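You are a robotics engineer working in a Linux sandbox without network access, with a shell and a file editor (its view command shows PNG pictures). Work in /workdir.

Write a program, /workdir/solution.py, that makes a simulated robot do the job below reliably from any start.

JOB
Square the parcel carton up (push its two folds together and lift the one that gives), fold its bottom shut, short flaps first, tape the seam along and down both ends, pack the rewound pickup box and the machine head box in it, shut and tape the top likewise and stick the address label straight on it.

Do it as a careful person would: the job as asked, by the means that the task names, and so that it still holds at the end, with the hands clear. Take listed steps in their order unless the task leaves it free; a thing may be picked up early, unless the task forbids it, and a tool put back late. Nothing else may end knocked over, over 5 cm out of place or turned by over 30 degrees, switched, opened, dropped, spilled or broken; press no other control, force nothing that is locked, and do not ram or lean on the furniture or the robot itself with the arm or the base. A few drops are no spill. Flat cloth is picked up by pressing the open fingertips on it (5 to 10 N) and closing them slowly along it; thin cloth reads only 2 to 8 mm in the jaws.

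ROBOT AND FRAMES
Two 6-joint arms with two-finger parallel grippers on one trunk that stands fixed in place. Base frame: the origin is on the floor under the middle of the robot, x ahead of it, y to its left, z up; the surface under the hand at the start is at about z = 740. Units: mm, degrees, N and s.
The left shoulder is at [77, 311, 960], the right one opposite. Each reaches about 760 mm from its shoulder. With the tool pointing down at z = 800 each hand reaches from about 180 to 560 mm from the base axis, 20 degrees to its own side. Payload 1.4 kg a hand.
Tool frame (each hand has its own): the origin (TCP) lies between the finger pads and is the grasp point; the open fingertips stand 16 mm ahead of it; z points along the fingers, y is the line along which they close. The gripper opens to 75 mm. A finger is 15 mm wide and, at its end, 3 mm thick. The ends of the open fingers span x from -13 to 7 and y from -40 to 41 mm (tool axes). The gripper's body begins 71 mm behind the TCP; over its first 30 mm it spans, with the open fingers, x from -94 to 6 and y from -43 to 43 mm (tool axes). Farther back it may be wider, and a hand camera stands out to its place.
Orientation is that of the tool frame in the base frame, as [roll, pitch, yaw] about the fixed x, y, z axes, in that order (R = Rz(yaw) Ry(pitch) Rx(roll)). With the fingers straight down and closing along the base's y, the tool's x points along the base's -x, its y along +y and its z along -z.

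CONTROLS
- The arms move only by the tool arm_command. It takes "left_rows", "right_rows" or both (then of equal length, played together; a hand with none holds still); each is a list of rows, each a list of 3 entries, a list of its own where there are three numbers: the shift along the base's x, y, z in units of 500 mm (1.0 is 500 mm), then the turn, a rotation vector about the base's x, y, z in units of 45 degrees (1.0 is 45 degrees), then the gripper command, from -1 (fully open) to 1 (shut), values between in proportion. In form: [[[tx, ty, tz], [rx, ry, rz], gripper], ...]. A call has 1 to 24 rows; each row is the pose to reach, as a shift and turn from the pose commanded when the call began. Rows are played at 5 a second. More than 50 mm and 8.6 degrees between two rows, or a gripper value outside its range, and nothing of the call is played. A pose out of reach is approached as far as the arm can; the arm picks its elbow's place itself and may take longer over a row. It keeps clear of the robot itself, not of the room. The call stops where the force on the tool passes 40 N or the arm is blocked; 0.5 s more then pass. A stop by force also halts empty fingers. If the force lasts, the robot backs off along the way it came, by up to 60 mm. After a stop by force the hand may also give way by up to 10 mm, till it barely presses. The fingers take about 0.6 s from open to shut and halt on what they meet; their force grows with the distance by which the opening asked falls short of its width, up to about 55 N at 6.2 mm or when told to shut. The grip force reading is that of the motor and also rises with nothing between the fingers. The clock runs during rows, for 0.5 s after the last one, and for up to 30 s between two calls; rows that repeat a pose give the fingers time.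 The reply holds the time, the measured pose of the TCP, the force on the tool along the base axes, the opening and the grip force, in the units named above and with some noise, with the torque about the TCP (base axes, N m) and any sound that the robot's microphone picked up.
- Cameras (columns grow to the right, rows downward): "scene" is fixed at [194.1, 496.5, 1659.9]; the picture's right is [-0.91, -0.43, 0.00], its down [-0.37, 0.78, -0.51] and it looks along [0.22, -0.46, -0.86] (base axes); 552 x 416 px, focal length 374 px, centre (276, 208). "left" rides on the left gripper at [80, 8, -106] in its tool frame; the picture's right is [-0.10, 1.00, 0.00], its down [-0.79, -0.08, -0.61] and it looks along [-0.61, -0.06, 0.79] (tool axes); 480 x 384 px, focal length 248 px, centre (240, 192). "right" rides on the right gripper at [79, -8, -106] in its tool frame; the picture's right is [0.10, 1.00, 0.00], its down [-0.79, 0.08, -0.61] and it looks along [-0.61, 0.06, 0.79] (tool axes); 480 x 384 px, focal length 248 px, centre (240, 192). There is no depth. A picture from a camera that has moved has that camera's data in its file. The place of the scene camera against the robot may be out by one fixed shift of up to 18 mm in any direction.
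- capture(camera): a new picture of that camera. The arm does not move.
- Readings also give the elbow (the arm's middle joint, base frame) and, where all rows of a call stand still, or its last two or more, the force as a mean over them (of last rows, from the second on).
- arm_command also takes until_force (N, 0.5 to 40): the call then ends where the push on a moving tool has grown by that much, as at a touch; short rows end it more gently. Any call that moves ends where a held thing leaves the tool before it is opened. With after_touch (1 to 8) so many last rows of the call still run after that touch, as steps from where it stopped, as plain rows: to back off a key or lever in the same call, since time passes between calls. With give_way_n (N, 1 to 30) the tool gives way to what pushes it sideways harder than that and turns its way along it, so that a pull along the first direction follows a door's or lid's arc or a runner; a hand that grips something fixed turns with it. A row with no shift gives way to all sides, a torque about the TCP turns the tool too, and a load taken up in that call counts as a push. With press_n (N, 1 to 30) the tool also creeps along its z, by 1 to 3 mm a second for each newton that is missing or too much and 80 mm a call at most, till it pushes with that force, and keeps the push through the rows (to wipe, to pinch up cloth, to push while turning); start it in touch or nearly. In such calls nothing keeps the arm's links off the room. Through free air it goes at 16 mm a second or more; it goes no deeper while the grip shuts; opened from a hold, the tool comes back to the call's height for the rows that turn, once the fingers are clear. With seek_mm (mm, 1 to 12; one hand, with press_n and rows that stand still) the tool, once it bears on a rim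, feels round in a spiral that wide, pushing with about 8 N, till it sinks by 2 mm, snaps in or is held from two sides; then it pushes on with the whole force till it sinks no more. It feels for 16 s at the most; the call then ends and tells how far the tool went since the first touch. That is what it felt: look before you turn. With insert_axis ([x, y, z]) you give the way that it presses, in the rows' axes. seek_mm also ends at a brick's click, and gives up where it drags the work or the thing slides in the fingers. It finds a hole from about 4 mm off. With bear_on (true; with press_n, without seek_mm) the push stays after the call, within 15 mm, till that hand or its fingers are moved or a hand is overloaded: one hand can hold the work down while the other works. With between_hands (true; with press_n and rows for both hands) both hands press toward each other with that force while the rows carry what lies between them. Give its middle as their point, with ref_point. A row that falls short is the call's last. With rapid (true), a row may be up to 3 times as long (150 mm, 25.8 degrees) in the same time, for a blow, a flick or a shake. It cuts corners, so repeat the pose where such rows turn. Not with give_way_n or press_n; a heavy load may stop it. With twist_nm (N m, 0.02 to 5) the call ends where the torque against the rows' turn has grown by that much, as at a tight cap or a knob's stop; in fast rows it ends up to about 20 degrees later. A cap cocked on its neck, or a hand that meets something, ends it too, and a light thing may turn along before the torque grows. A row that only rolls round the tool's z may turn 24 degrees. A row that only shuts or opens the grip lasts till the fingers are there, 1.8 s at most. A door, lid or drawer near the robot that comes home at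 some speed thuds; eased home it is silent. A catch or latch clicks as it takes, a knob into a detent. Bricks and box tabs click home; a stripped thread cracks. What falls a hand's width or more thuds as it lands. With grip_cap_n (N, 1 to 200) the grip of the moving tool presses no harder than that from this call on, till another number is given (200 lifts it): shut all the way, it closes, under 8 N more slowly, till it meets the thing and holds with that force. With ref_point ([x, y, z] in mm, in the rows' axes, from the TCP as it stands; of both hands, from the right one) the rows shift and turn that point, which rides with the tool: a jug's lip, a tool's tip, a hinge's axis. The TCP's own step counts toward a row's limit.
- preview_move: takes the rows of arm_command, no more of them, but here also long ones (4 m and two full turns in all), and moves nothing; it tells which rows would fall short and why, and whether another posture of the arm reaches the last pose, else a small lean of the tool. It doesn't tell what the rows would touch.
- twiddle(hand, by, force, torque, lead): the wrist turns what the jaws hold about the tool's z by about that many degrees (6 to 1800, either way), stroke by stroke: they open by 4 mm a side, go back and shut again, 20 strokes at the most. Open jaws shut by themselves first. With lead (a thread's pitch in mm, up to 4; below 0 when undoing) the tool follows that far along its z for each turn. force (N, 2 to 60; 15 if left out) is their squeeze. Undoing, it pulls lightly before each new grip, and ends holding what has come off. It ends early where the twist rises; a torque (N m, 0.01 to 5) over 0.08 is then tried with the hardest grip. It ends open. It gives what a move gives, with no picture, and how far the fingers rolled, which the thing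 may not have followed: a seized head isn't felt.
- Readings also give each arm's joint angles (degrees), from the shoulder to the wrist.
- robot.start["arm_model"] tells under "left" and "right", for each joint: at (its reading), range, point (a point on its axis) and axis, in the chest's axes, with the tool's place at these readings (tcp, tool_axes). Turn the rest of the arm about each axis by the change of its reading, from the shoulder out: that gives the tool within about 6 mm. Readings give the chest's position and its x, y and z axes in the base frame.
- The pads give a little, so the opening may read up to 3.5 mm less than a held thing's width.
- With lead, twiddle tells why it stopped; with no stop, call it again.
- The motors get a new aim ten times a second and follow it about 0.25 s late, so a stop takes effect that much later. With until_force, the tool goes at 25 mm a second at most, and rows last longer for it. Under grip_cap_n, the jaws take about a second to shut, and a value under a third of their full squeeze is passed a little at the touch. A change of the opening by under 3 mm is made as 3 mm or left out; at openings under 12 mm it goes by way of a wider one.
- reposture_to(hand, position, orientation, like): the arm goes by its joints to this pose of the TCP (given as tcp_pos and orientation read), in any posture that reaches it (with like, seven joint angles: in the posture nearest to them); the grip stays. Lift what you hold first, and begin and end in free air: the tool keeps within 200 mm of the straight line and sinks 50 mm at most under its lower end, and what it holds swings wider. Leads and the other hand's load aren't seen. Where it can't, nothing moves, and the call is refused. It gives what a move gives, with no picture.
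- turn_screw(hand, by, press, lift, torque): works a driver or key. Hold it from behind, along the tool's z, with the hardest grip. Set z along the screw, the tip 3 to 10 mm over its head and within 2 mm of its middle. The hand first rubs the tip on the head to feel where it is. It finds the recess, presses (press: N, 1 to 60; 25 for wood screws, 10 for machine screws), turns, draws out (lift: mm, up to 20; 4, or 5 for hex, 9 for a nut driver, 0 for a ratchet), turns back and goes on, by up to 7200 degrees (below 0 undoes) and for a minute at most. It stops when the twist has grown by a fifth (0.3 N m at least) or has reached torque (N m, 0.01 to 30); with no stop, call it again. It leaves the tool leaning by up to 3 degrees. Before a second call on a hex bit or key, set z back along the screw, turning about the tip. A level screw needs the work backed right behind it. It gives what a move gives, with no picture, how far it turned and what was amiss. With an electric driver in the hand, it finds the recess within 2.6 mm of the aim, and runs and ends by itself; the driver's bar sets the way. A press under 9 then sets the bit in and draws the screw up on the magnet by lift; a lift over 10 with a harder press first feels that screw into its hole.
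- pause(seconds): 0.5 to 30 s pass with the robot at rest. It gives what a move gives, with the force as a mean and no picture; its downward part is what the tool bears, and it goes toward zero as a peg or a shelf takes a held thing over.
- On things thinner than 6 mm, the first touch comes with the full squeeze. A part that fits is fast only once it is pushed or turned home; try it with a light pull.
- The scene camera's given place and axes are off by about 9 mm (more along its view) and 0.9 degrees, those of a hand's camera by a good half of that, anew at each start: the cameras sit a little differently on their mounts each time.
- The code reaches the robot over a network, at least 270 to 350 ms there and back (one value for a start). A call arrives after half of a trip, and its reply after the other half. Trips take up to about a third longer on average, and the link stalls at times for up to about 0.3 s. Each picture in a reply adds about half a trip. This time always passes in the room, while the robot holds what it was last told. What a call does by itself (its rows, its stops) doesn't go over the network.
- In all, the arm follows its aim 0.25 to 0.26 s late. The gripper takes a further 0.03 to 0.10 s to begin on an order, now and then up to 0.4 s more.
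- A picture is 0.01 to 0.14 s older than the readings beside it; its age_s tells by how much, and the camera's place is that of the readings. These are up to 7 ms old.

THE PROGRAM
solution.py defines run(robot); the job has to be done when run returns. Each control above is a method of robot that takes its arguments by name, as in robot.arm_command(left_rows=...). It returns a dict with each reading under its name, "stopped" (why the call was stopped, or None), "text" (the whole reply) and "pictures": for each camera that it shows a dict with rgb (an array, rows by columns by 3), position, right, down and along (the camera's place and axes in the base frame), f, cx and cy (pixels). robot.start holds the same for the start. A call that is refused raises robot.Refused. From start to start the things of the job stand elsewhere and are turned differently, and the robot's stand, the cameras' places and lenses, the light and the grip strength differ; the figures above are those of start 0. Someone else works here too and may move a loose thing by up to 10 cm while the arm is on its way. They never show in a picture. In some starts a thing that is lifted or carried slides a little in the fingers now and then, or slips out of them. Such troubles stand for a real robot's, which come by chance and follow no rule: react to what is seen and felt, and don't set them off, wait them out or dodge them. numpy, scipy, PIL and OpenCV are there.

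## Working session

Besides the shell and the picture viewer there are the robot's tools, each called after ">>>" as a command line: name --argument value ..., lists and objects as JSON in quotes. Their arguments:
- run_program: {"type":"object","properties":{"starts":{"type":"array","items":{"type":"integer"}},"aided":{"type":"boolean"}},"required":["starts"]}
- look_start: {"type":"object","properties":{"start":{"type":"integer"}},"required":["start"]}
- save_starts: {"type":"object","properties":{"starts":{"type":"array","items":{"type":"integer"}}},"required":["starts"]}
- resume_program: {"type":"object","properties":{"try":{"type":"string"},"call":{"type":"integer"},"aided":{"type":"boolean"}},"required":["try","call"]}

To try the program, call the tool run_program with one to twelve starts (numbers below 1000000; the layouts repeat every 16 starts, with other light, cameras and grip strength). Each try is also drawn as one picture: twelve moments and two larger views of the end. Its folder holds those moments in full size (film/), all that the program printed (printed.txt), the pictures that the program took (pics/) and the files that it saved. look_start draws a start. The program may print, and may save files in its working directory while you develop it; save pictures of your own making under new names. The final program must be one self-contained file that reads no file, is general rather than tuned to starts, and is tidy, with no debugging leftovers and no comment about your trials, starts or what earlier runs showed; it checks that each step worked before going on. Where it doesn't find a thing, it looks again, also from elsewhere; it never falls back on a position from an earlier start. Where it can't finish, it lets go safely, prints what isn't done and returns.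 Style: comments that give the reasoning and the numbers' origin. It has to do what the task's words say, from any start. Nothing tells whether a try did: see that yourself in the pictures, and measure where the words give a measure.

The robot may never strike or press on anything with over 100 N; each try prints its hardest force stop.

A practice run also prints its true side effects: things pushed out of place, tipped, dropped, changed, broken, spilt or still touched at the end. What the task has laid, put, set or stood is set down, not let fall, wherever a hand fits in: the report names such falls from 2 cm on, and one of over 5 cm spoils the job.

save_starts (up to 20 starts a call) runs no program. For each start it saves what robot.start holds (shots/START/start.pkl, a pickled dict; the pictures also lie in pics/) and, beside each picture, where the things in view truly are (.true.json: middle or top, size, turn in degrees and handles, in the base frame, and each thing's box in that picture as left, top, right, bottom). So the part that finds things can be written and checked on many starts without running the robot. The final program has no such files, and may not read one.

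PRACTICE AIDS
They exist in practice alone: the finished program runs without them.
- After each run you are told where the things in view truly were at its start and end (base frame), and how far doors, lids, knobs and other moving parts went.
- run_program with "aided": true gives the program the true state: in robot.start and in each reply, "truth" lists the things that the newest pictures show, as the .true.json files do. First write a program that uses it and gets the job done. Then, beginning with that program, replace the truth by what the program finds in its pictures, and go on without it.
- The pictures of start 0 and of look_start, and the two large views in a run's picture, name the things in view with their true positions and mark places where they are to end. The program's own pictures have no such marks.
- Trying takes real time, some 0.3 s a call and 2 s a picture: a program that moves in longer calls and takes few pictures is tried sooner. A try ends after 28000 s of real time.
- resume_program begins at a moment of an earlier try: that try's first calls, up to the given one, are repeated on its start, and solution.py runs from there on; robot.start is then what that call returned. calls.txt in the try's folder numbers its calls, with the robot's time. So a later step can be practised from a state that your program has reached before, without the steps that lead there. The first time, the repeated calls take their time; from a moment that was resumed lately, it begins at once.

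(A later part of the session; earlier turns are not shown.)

>>> resume_program --try "048_start3" --call 189 --aided true

```text
start 3: the program crashed; ended at 409 s after 18 calls; force stops 0; side effects: tape gun is still touched; picture: runs/050_start3/film.png
truly, at the start (base frame, mm): parcel carton middle [375.0, -42.0, 742.0], turned -99.0 degrees; rewound pickup box middle [441.0, 300.0, 772.0], turned 10.0 degrees; parcel carton inside top [331.0, -35.0, 818.0], turned -99.0 degrees; machine head box middle [458.0, 211.0, 769.0], turned 10.0 degrees; address label middle [602.0, 283.0, 827.0], turned -80.0 degrees; parcel carton front bottom flap middle [288.0, -28.0, 742.0], turned to 0.0 degrees (shut 90.0, open 0.0); parcel carton left bottom flap middle [297.0, 6.0, 748.0], turned to 0.0 degrees (shut 90.0, open 0.0); parcel carton left wall middle [381.0, -7.0, 748.0], turned to 2.0 degrees (shut 90.0, open 0.0); parcel carton back bottom flap middle [264.0, -176.0, 751.0], turned to 0.0 degrees (shut 90.0, open 0.0); parcel carton back wall middle [352.0, -190.0, 751.0], turned to 178.0 degrees (shut 90.0, open 0.0); parcel carton front top flap middle [463.0, -56.0, 742.0], turned to 0.0 degrees (shut 90.0, open 0.0); parcel carton left top flap middle [465.0, -20.0, 748.0], turned to 0.0 degrees (shut 90.0, open 0.0); parcel carton back top flap middle [439.0, -204.0, 751.0], turned to 0.0 degrees (shut 90.0, open 0.0); olive work board middle [536.0, 271.0, 746.0], turned -80.0 degrees; label feeder middle [628.0, 288.0, 789.0], turned -80.0 degrees; red tape gun middle [434.0, -450.0, 769.0], turned -22.0 degrees
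truly, at the end (base frame, mm): parcel carton middle [299.0, -189.0, 866.0], turned -87.0 degrees; rewound pickup box middle [441.0, 300.0, 772.0], turned 10.0 degrees; parcel carton inside top [376.0, -184.0, 911.0], turned -87.0 degrees; machine head box middle [458.0, 211.0, 769.0], turned 10.0 degrees; address label middle [602.0, 283.0, 827.0], turned -80.0 degrees; red tape gun middle [381.0, -181.0, 1096.0], turned -88.0 degrees; parcel carton back bottom flap middle [416.0, -184.0, 925.0], turned to 78.3 degrees (shut 90.0, open 0.0); parcel carton left bottom flap middle [371.0, -112.0, 914.0], turned to 89.0 degrees (shut 90.0, open 0.0); parcel carton front bottom flap middle [337.0, -186.0, 926.0], turned to 77.1 degrees (shut 90.0, open 0.0); parcel carton back wall middle [453.0, -182.0, 866.0], turned to 90.9 degrees (shut 90.0, open 0.0); parcel carton left wall middle [370.0, -73.0, 866.0], turned to 89.1 degrees (shut 90.0, open 0.0); parcel carton right bottom flap middle [381.0, -259.0, 914.0], turned to 89.1 degrees (shut 90.0, open 0.0); parcel carton back top flap middle [453.0, -182.0, 778.0], turned to -0.6 degrees (shut 90.0, open 0.0); parcel carton left top flap middle [370.0, -74.0, 782.0], turned to 0.5 degrees (shut 90.0, open 0.0); parcel carton front top flap middle [300.0, -189.0, 778.0], turned to 1.5 degrees (shut 90.0, open 0.0); carton leaflet middle [738.0, -174.0, 873.0], turned -94.0 degrees
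truly, parts that move: parcel carton front bottom flap turns from 90 (shut) to 0 (open) degrees: 0 at the start, 0 to 89.4 on the way, 77.1 at the end; parcel carton left bottom flap turns from 90 (shut) to 0 (open) degrees: 0 at the start, 0 to 90 on the way, 89 at the end; parcel carton left wall turns from 90 (shut) to 0 (open) degrees: 2 at the start, 2 to 89.1 on the way, 89.1 at the end; parcel carton back bottom flap turns from 90 (shut) to 0 (open) degrees: 0 at the start, 0 to 90.3 on the way, 78.3 at the end; parcel carton back wall turns from 90 (shut) to 0 (open) degrees: 178 at the start, 90.9 to 178 on the way, 90.9 at the end; parcel carton front top flap turns from 90 (shut) to 0 (open) degrees: 0 at the start, 0 to 2.9 on the way, 1.5 at the end; parcel carton left top flap turns from 90 (shut) to 0 (open) degrees: 0 at the start, 0 to 0.5 on the way, 0.5 at the end; parcel carton back top flap turns from 90 (shut) to 0 (open) degrees: 0 at the start, -1.2 to 0 on the way, -0.6 at the end
  #190 NOTE None ['heard: rip']
  #191 NOTE None ['heard: snap']
released e[-1.1 -0.2 -8.9] F[-0.7  1.7  2.1]    bB=78 bT=-3 fB=77 lB=89 lW=89 rB=89 [299, -189, 866] -87.0 90
view left -12.0 69.0
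  UNREACHABLE left 26 27 [-40.  59.  14.  96. -39. 117.] -8.0
above roller s,u,z [-62.6  -0.9  39. ] tau 59 F [-2.4  1.2  1.5]    bB=78 fB=77 lB=89 lW=89 rB=89 [299, -189, 866] -87.0 90
== saved free call 199
0 roller s,u,z [-40.4 -11.6  28.3] tau 60 F [-3.6  1.4 -1.7]    bB=78 fB=77 lB=89 lW=89 rB=89 [300, -189, 866] -87.0 90
1 roller s,u,z [-18.  -10.1  27.7] tau 60 F [-6.1  3.6 -1. ]    bB=79 fB=77 lB=89 lW=89 rB=89 [300, -189, 866] -87.0 90
  #206 NOTE None ['right hand out of reach, approached as far as the arm can: row 6 (row 6: the arm would meet the other arm; short by 6.0 mm and 1.0 degrees)']
Traceback (most recent call last):
  File "solution.py", line 13, in run
    b.move(h,W(s,13,60,-Z*F),W(s+25,13,60,-Z*F+t*F*.5),step=6); S(F)
    ~~~~~~^^^^^^^^^^^^^^^^^^^^^^^^^^^^^^^^^^^^^^^^^^^^^^^^^^^^
  File "/workdir/core.py", line 363, in move
    return self.play({hand: self.line(hand, ways, step, turn)}, **options)
           ~~~~~~~~~^^^^^^^^^^^^^^^^^^^^^^^^^^^^^^^^^^^^^^^^^^^^^^^^^^^^^^
  File "/workdir/dev.py", line 22, in play
    if r and s.strict: raise RuntimeError(r)
                       ^^^^^^^^^^^^^^^^^^^^^
RuntimeError: out of reach
```

```bash
cd /workdir; ls; wc -l *.py
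```

```text
__pycache__
core.py
dev.py
dry.py
ex.py
gun.py
kin.py
lib.py
pics
runs
shots
solution.py
start0
t.py
t2.py
t3.py
tab.py
tools.py
v
  389 core.py
   81 dev.py
   18 dry.py
  163 ex.py
   25 gun.py
   61 kin.py
  153 lib.py
   17 solution.py
   24 t.py
   18 t2.py
   30 t3.py
   16 tab.py
   48 tools.py
 1043 total
```

```bash
cd /workdir; cat core.py
```

```text
import functools
import itertools
from collections import namedtuple

import cv2
import numpy as np
from scipy.optimize import least_squares
from scipy.sparse.csgraph import dijkstra
from scipy.spatial.transform import Rotation


# ---------------------------------------------------------------- geometry

def V(*a):
    return np.array(a, float)


X, Y, Z = np.eye(3)
HANDS = ('left', 'right')
TABLE = 740.0


def unit(v):
    return np.asarray(v, float) / np.linalg.norm(v)


def sin(deg):
    return np.sin(np.radians(deg))


def cos(deg):
    return np.cos(np.radians(deg))


def exp(turn):
    """Rotation matrix of a rotation vector in degrees."""
    return Rotation.from_rotvec(np.radians(turn)).as_matrix()


def log(R):
    return np.degrees(Rotation.from_matrix(R).as_rotvec())


def Rz(deg):
    return exp(Z * deg)


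def heading(deg):
    return V(cos(deg), sin(deg), 0)


def azimuth(v):
    return np.degrees(np.arctan2(v[1], v[0]))


def wrap(deg, period=360):
    return (deg + period / 2) % period - period / 2


def frame(z, x):
    """Axes with this z, and x as near to the given one as can be."""
    z = unit(z)
    x = unit(x - z * (x @ z))
    return np.stack([x, np.cross(z, x), z], 1)


def blend(A, B, t):
    return exp(log(B @ A.T) * t) @ A


DOWN = frame(-Z, -X)


def tool(az, tilt, roll=0):
    """Fingers leaning by tilt from straight down toward az; at roll 0 the camera trails."""
    return Rz(az) @ exp(-Y * tilt) @ DOWN @ Rz(roll)


Box = namedtuple('Box', 'c R size')


def box_distance(P, box):
    d = np.abs((P - box.c) @ box.R) - np.asarray(box.size) / 2
    return np.linalg.norm(np.maximum(d, 0), axis=-1) + np.minimum(d.max(-1), 0)


# ---------------------------------------------------------------- the arms

# Link lengths and joint ranges as robot.start["arm_model"] gives them.
BASE = {'left': V(60, 300, 960), 'right': V(60, -300, 960)}
UPPER, FORE, WRIST, CRANK = 264.0, 252.2, 74.0, 13.76
HAND = V(44, 0, 166.3)
Q_MIN, Q_MAX = V(-140, -88, 2, -88, -88, -118), V(140, 118, 175, 88, 88, 118)
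# Each joint is a spring (N m/rad): torque reading over deflection.
STIFFNESS = V(80, 80, 80, 10, 10, 10)
TIP = V(0, 0, 16)


def ik(hand, p, R):
    """Joint angles, least margin to a limit (degrees) and points along the links; takes stacks."""
    W = p - R @ HAND - BASE[hand]
    a = np.arctan2(W[..., 1], W[..., 0])
    ca, sa = np.cos(a), np.sin(a)

    def in_plane(v):
        return ca * v[..., 0] + sa * v[..., 1], ca * v[..., 1] - sa * v[..., 0], v[..., 2]

    def point(r, z):
        return BASE[hand] + np.stack([(20 + r) * ca, (20 + r) * sa, z], -1)

    zx, zy, zz = in_plane(R[..., 2])
    xx, xy, xz = in_plane(R[..., 0])
    yaw, pitch = np.arcsin(np.clip(zy, -1, 1)), np.arctan2(-zz, zx)
    cp, sp = np.cos(pitch), np.sin(pitch)
    roll = np.arctan2(np.cos(yaw) * xy - np.sin(yaw) * (xx * cp - xz * sp), -xx * sp - xz * cp)
    r, z = np.hypot(W[..., 0], W[..., 1]) - 20 - WRIST * cp, W[..., 2] + WRIST * sp
    d = np.hypot(r, z)
    bend = np.arccos(np.clip((d * d - UPPER ** 2 - FORE ** 2) / (2 * UPPER * FORE), -1, 1))
    j2 = np.arctan2(r, z) - np.arctan2(FORE * np.sin(bend), UPPER + FORE * np.cos(bend))
    j3 = bend + np.radians(CRANK)
    q = np.degrees(np.stack([a, j2, j3, pitch + np.pi / 2 - j2 - j3, yaw, roll], -1))
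    margin = np.minimum(np.minimum(q - Q_MIN, Q_MAX - q).min(-1), (UPPER + FORE - d) / 2)
    elbow, wrist, last = point(UPPER * np.sin(j2), UPPER * np.cos(j2)), point(r, z), W + BASE[hand]
    motor = last + 55 * np.stack([sp * ca, sp * sa, cp], -1)
    links = np.stack([elbow, .67 * elbow + .33 * wrist, .33 * elbow + .67 * wrist, wrist, last, motor], -2)
    return q, margin, links


def fk(hand, q):
    """TCP and axes at these joint angles; takes stacks."""
    a, j2, j3, j4, yaw, roll = np.moveaxis(q, -1, 0)[..., None]
    fore, pitch = j2 + j3 - CRANK, j2 + j3 + j4 - 90
    out, side = cos(a) * X + sin(a) * Y, cos(a) * Y - sin(a) * X
    ahead, below = cos(pitch) * out - sin(pitch) * Z, -sin(pitch) * out - cos(pitch) * Z
    last = (BASE[hand] + out * (20 + UPPER * sin(j2) + FORE * sin(fore))
            + Z * (UPPER * cos(j2) + FORE * cos(fore)) + WRIST * ahead)
    z, y = cos(yaw) * ahead + sin(yaw) * side, cos(yaw) * side - sin(yaw) * ahead
    x = cos(roll) * below + sin(roll) * y
    R = np.stack([x, np.cross(z, x), z], -1)
    return last + R @ HAND, R


def jacobian(hand, q):
    """Rows: the TCP's shift (m) and turn (rad) for one radian of each joint."""
    p, R = fk(hand, q)
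    A, pitch = Rz(q[0]), q[1] + q[2] + q[3] - 90
    shoulder = BASE[hand] + 20 * A[:, 0]
    elbow = shoulder + A @ V(sin(q[1]), 0, cos(q[1])) * UPPER
    last = p - R @ HAND
    wrist = last - A @ V(cos(pitch), 0, -sin(pitch)) * WRIST
    axes = np.array([Z, A[:, 1], A[:, 1], A[:, 1], A @ V(sin(pitch), 0, cos(pitch)), R[:, 2]])
    points = np.array([BASE[hand], shoulder, elbow, wrist, last, last])
    return np.vstack([np.cross(axes, p - points).T / 1000, axes.T])


def wrench(force, arm=0 * Z):
    """Force (N) and torque (N m) about the TCP, for a force that acts arm (mm) away from it."""
    return np.r_[force, np.cross(arm, force) / 1000]


@functools.lru_cache(None)
def hand_points(hand, opening):
    """Balls (middles in tool axes, radii) that cover the fin-shaped fingers, body and camera."""
    balls = []
    for side in (-1, 1):
        for z, x0, x1, thick in [(15, -7, 6, 3), (0, -17, 7, 4), (-18, -32, 8, 7), (-38, -50, 10, 14),
                                 (-50, -68, 11, 18), (-60, -92, 12, 21), (-70, -92, 12, 21)]:
            for x in np.linspace(x0, x1, 2 + int((x1 - x0) / 30)):
                balls += [(x, side * opening / 2, z, 0), (x, side * (opening / 2 + thick), z, 0)]
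    balls += [(x, y, z, 0) for x in (-90, -44, 6) for y in (-43, 0, 43) for z in (-71, -85)]
    balls += [(-44, 0, -105, 30), (-44, 0, -135, 30), (-72, 0, -95, 18), (10, 0, -110, 8),
              (45, 0, -110, 8), (82, 8 if hand == 'left' else -8, -108, 18)]
    balls = np.array(balls, float)
    return balls[:, :3], balls[:, 3]


def arm_balls(hand, p, R, opening):
    """Balls that cover hand and arm at these poses, their radii, and the joint margin."""
    _, margin, links = ik(hand, p, R)
    P, radii = hand_points(hand, opening)
    P = p[..., None, :] + P @ np.swapaxes(R, -1, -2)
    return np.concatenate([P, links], -2), np.r_[radii, 45, 38, 38, 42, 35, 36], margin


# The robot's own platform and mast, measured in the scene camera's pictures.
BODY = [Box(V(40, 0, 873), np.eye(3), (240, 840, 40)), Box(V(-40, 0, 1300), np.eye(3), (70, 70, 850))]


def clearance(P, radii, boxes):
    """Least distance of each set of balls from the table and the boxes."""
    d = (P[..., 2] - radii).min(-1) - TABLE
    for box in boxes:
        d = np.minimum(d, (box_distance(P, box) - radii).min(-1))
    return d


def arm_boxes(hand, p, R, opening):
    """The arm as an obstacle for the other one."""
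    links = ik(hand, p, R)[2]
    boxes = [Box(p + R @ V(*c), R, size) for c, size in
             [((-5, 0, -4), (26, opening + 12, 40)), ((-21, 0, -34), (62, opening + 28, 22)),
              ((-41, 0, -58), (104, opening + 42, 28)), ((-44, 0, -85), (100, 86, 30)),
              ((-44, 0, -135), (64, 64, 70)), ((50, 0, -108), (100, 44, 36))]]
    for a, b in (BASE[hand], links[0]), (links[0], links[3]), (links[3], links[4]), (links[4], links[5]):
        boxes.append(Box((a + b) / 2, frame(b - a, V(.3, .5, .8)), (76, 76, np.linalg.norm(b - a) + 60)))
    return boxes


def find_route(hand, start, goal, opening, boxes, held=None, wanted=25):
    """Joint angles along a free way between two postures, or None. A roadmap is searched, and
    only the legs of the shortest way are checked. Near its ends the way may be as tight as they are."""
    def room(q):
        p, R = fk(hand, q)
        P, radii, margin = arm_balls(hand, p, R, opening)
        if held is not None:
            P = np.concatenate([P, p[:, None] + held[0] @ np.swapaxes(R, 1, 2)], 1)
            radii = np.r_[radii, held[1]]
        return np.where(margin > min(3, tightest), clearance(P, radii, boxes), -99), p

    def leg(a, b):
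        return a + (b - a) * np.linspace(0, 1, 2 + int(np.abs(b - a) @ lever / 22))[:, None]

    def free(q):
        d, p = room(q)
        near = [e - 2 + .25 * np.linalg.norm(p - at, axis=1) for e, at in zip(ends, places)]
        return d >= np.minimum(wanted, np.minimum(*near))

    lever = V(8, 8, 7, 4, 3, 2)  # about the mm that the hand moves for a degree of each joint
    tightest = min(ik(hand, *fk(hand, q))[1] for q in (start, goal)) - 1
    ends, places = room(np.array([start, goal]))
    random = np.random.default_rng(0)
    for count in 0, 120, 500:
        nodes = [start, goal]
        for q in start, goal:
            p, R = fk(hand, q)
            for back, up in itertools.product((0, 40, 90), (0, 40, 90, 160)):
                nodes.append(ik(hand, p - R[:, 2] * back + Z * up, R)[0])
        t = random.random((count, 1))
        around = start + (goal - start) * t + random.normal(size=(count, 6)) * V(18, 18, 22, 22, 20, 25)
        nodes = np.vstack([nodes, around + V(0, -12, -5, 0, 0, 0)])
        keep = free(nodes) & (nodes > Q_MIN).all(1) & (nodes < Q_MAX).all(1)
        keep[:2] = True
        nodes = nodes[keep]
        cost = np.linalg.norm((nodes[:, None] - nodes) * lever, axis=2) + 40
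        checked = set()
        for _ in range(40 + count):
            length, before = dijkstra(cost, indices=0, return_predecessors=True)
            if not np.isfinite(length[1]):
                break
            route = [1]
            while route[0]:
                route.insert(0, before[route[0]])
            for i, j in zip(route, route[1:]):
                if (i, j) not in checked and not free(leg(nodes[i], nodes[j])).all():
                    cost[i, j] = cost[j, i] = 0
                    break
                checked.add((i, j))
            else:
                return np.vstack([leg(nodes[i], nodes[j])[1:] for i, j in zip(route, route[1:])])
    return None


# A wanted state of a hand: TCP, axes, opening (mm) and the wrench that it is to exert.
Way = namedtuple('Way', 'p R opening push', defaults=(None,) * 4)
FREE = np.zeros(6)


def fill(last, way):
    """What a way leaves out stays as it was."""
    return Way(*(a if b is None else b for a, b in zip(last, way)))


class Arms:
    """Plays wanted poses on the robot. The joints are springs, so a push or a carried weight
    is made by commanding each joint beyond its wanted angle by torque / stiffness."""

    def __init__(self, robot):
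        self.robot, self.reply = robot, robot.start
        self.load = {h: (0.0, 0 * Z) for h in HANDS}
        self.sent = {h: self.pose(h) for h in HANDS}
        self.want = {h: Way(*self.pose(h), 75, FREE) for h in HANDS}

    def call(self, name, **args):
        reply = getattr(self.robot, name)(**args)
        if 'left_tcp_pos' in reply:
            self.reply = reply
        return reply

    def pose(self, hand):
        R = Rotation.from_euler('xyz', self.reply[hand + '_orientation'], degrees=True).as_matrix()
        return np.array(self.reply[hand + '_tcp_pos'], float), R

    def opening(self, hand):
        return self.reply[hand + '_opening']

    def weight(self, hand, R):
        newtons, middle = self.load[hand]
        return wrench(newtons * Z, R @ middle)

    def command(self, hand, way):
        q = ik(hand, way.p, way.R)[0]
        J = jacobian(hand, q)
        bend = J.T @ (way.push + self.weight(hand, way.R)) / STIFFNESS
        # The robot calls an arm blocked once its command lies some 75 mm from it.
        bend *= .06 / max(.06, np.linalg.norm(J[:3] @ bend))
        return fk(hand, np.clip(q + np.degrees(bend), Q_MIN + 1, Q_MAX - 1))

    def line(self, hand, ways, step=35, turn=7, start=None):
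        """Rows along straight lines through these ways; what a way leaves out stays as it was."""
        rows, last = [], start or self.want[hand]
        for way in ways:
            way = fill(last, way)
            spin = log(way.R @ last.R.T)
            n = int(np.ceil(max(1, np.linalg.norm(way.p - last.p) / step, np.linalg.norm(spin) / turn,
                                np.linalg.norm(way.push[:3] - last.push[:3]) / 2.5)))
            for t in np.arange(1, n + 1) / n:
                rows.append(Way(last.p + (way.p - last.p) * t, exp(spin * t) @ last.R, way.opening,
                                last.push + (way.push - last.push) * t))
            last = way
        return rows

    def play(self, paths, **options):
        """Plays rows for one hand or both together; returns why it was stopped, or None."""
        paths = {h: list(itertools.accumulate(rows, fill, initial=self.want[h]))[1:] for h, rows in paths.items()}
        n = max(len(rows) for rows in paths.values())
        steps, last = [], dict(self.sent)
        for i in range(n):
            ways = {h: rows[min(i, len(rows) - 1)] for h, rows in paths.items()}
            poses = {h: self.command(h, way) for h, way in ways.items()}
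            parts = int(np.ceil(max(max(1, np.linalg.norm(p - last[h][0]) / 48,
                                        np.linalg.norm(log(R @ last[h][1].T)) / 8.3)
                                    for h, (p, R) in poses.items())))
            for t in np.arange(1, parts + 1) / parts:
                steps.append({h: (last[h][0] + (p - last[h][0]) * t, blend(last[h][1], R, t), ways[h])
                              for h, (p, R) in poses.items()})
            last.update(poses)
        for i in range(0, len(steps), 24):
            chunk = steps[i:i + 24]
            rows = {h + '_rows': [[((s[h][0] - self.sent[h][0]) / 500).tolist(),
                                   (log(s[h][1] @ self.sent[h][1].T) / 45).tolist(),
                                   float(np.clip(1 - s[h][2].opening / 37.5, -1, 1))] for s in chunk]
                    for h in paths}
            reply = self.call('arm_command', **rows, **options)
            for h in paths:
                self.sent[h], self.want[h] = chunk[-1][h][:2], chunk[-1][h][2]
            if reply['stopped'] or 'as far as the arm can' in reply['text']:
                self.recover(paths)
                return reply['stopped'] or 'out of reach'
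        return None

    def recover(self, hands):
        """After a stop the commanded pose isn't told; the motors' torque shows where it lies."""
        self.call('pause', seconds=1)
        for h in hands:
            p, R = self.pose(h)
            q = ik(h, p, R)[0]
            felt = np.r_[self.reply.get(h + '_mean force', self.reply[h + '_contact_force']),
                         self.reply[h + '_torque']]
            self.sent[h] = fk(h, q - np.degrees(jacobian(h, q).T @ felt / STIFFNESS))
            self.want[h] = Way(p, R, self.want[h].opening, FREE)

    def move(self, hand, *ways, step=35, turn=7, **options):
        return self.play({hand: self.line(hand, ways, step, turn)}, **options)

    def move_both(self, left, right, step=35, turn=7):
        return self.play({'left': self.line('left', left, step, turn),
                          'right': self.line('right', right, step, turn)})

    def shift(self, hand, by, **options):
        return self.move(hand, Way(self.want[hand].p + by), **options)

    def grip(self, hand, opening, **options):
        way = self.want[hand]._replace(opening=opening)
        return self.play({hand: [way] * 3}, **options)

    def error(self, hand):
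        """How far the hand is from where it is wanted: shift (mm) and turn (degrees)."""
        (p, R), want = self.pose(hand), self.want[hand]
        return p - want.p, log(R @ want.R.T)

    def exerted(self, hand, point=TIP):
        """The force (N) that the hand exerts at this point of the tool, from the springs' deflection."""
        p, R = self.pose(hand)
        q = ik(hand, p, R)[0]
        J = jacobian(hand, q)
        torque = STIFFNESS * np.radians(ik(hand, *self.sent[hand])[0] - q) - J.T @ self.weight(hand, R)
        A = J.T @ np.array([wrench(e, R @ point) for e in np.eye(3)]).T
        friction = V(.8, .8, .8, .15, .15, .15)
        return np.linalg.lstsq(A / friction[:, None], torque / friction, rcond=None)[0]
```

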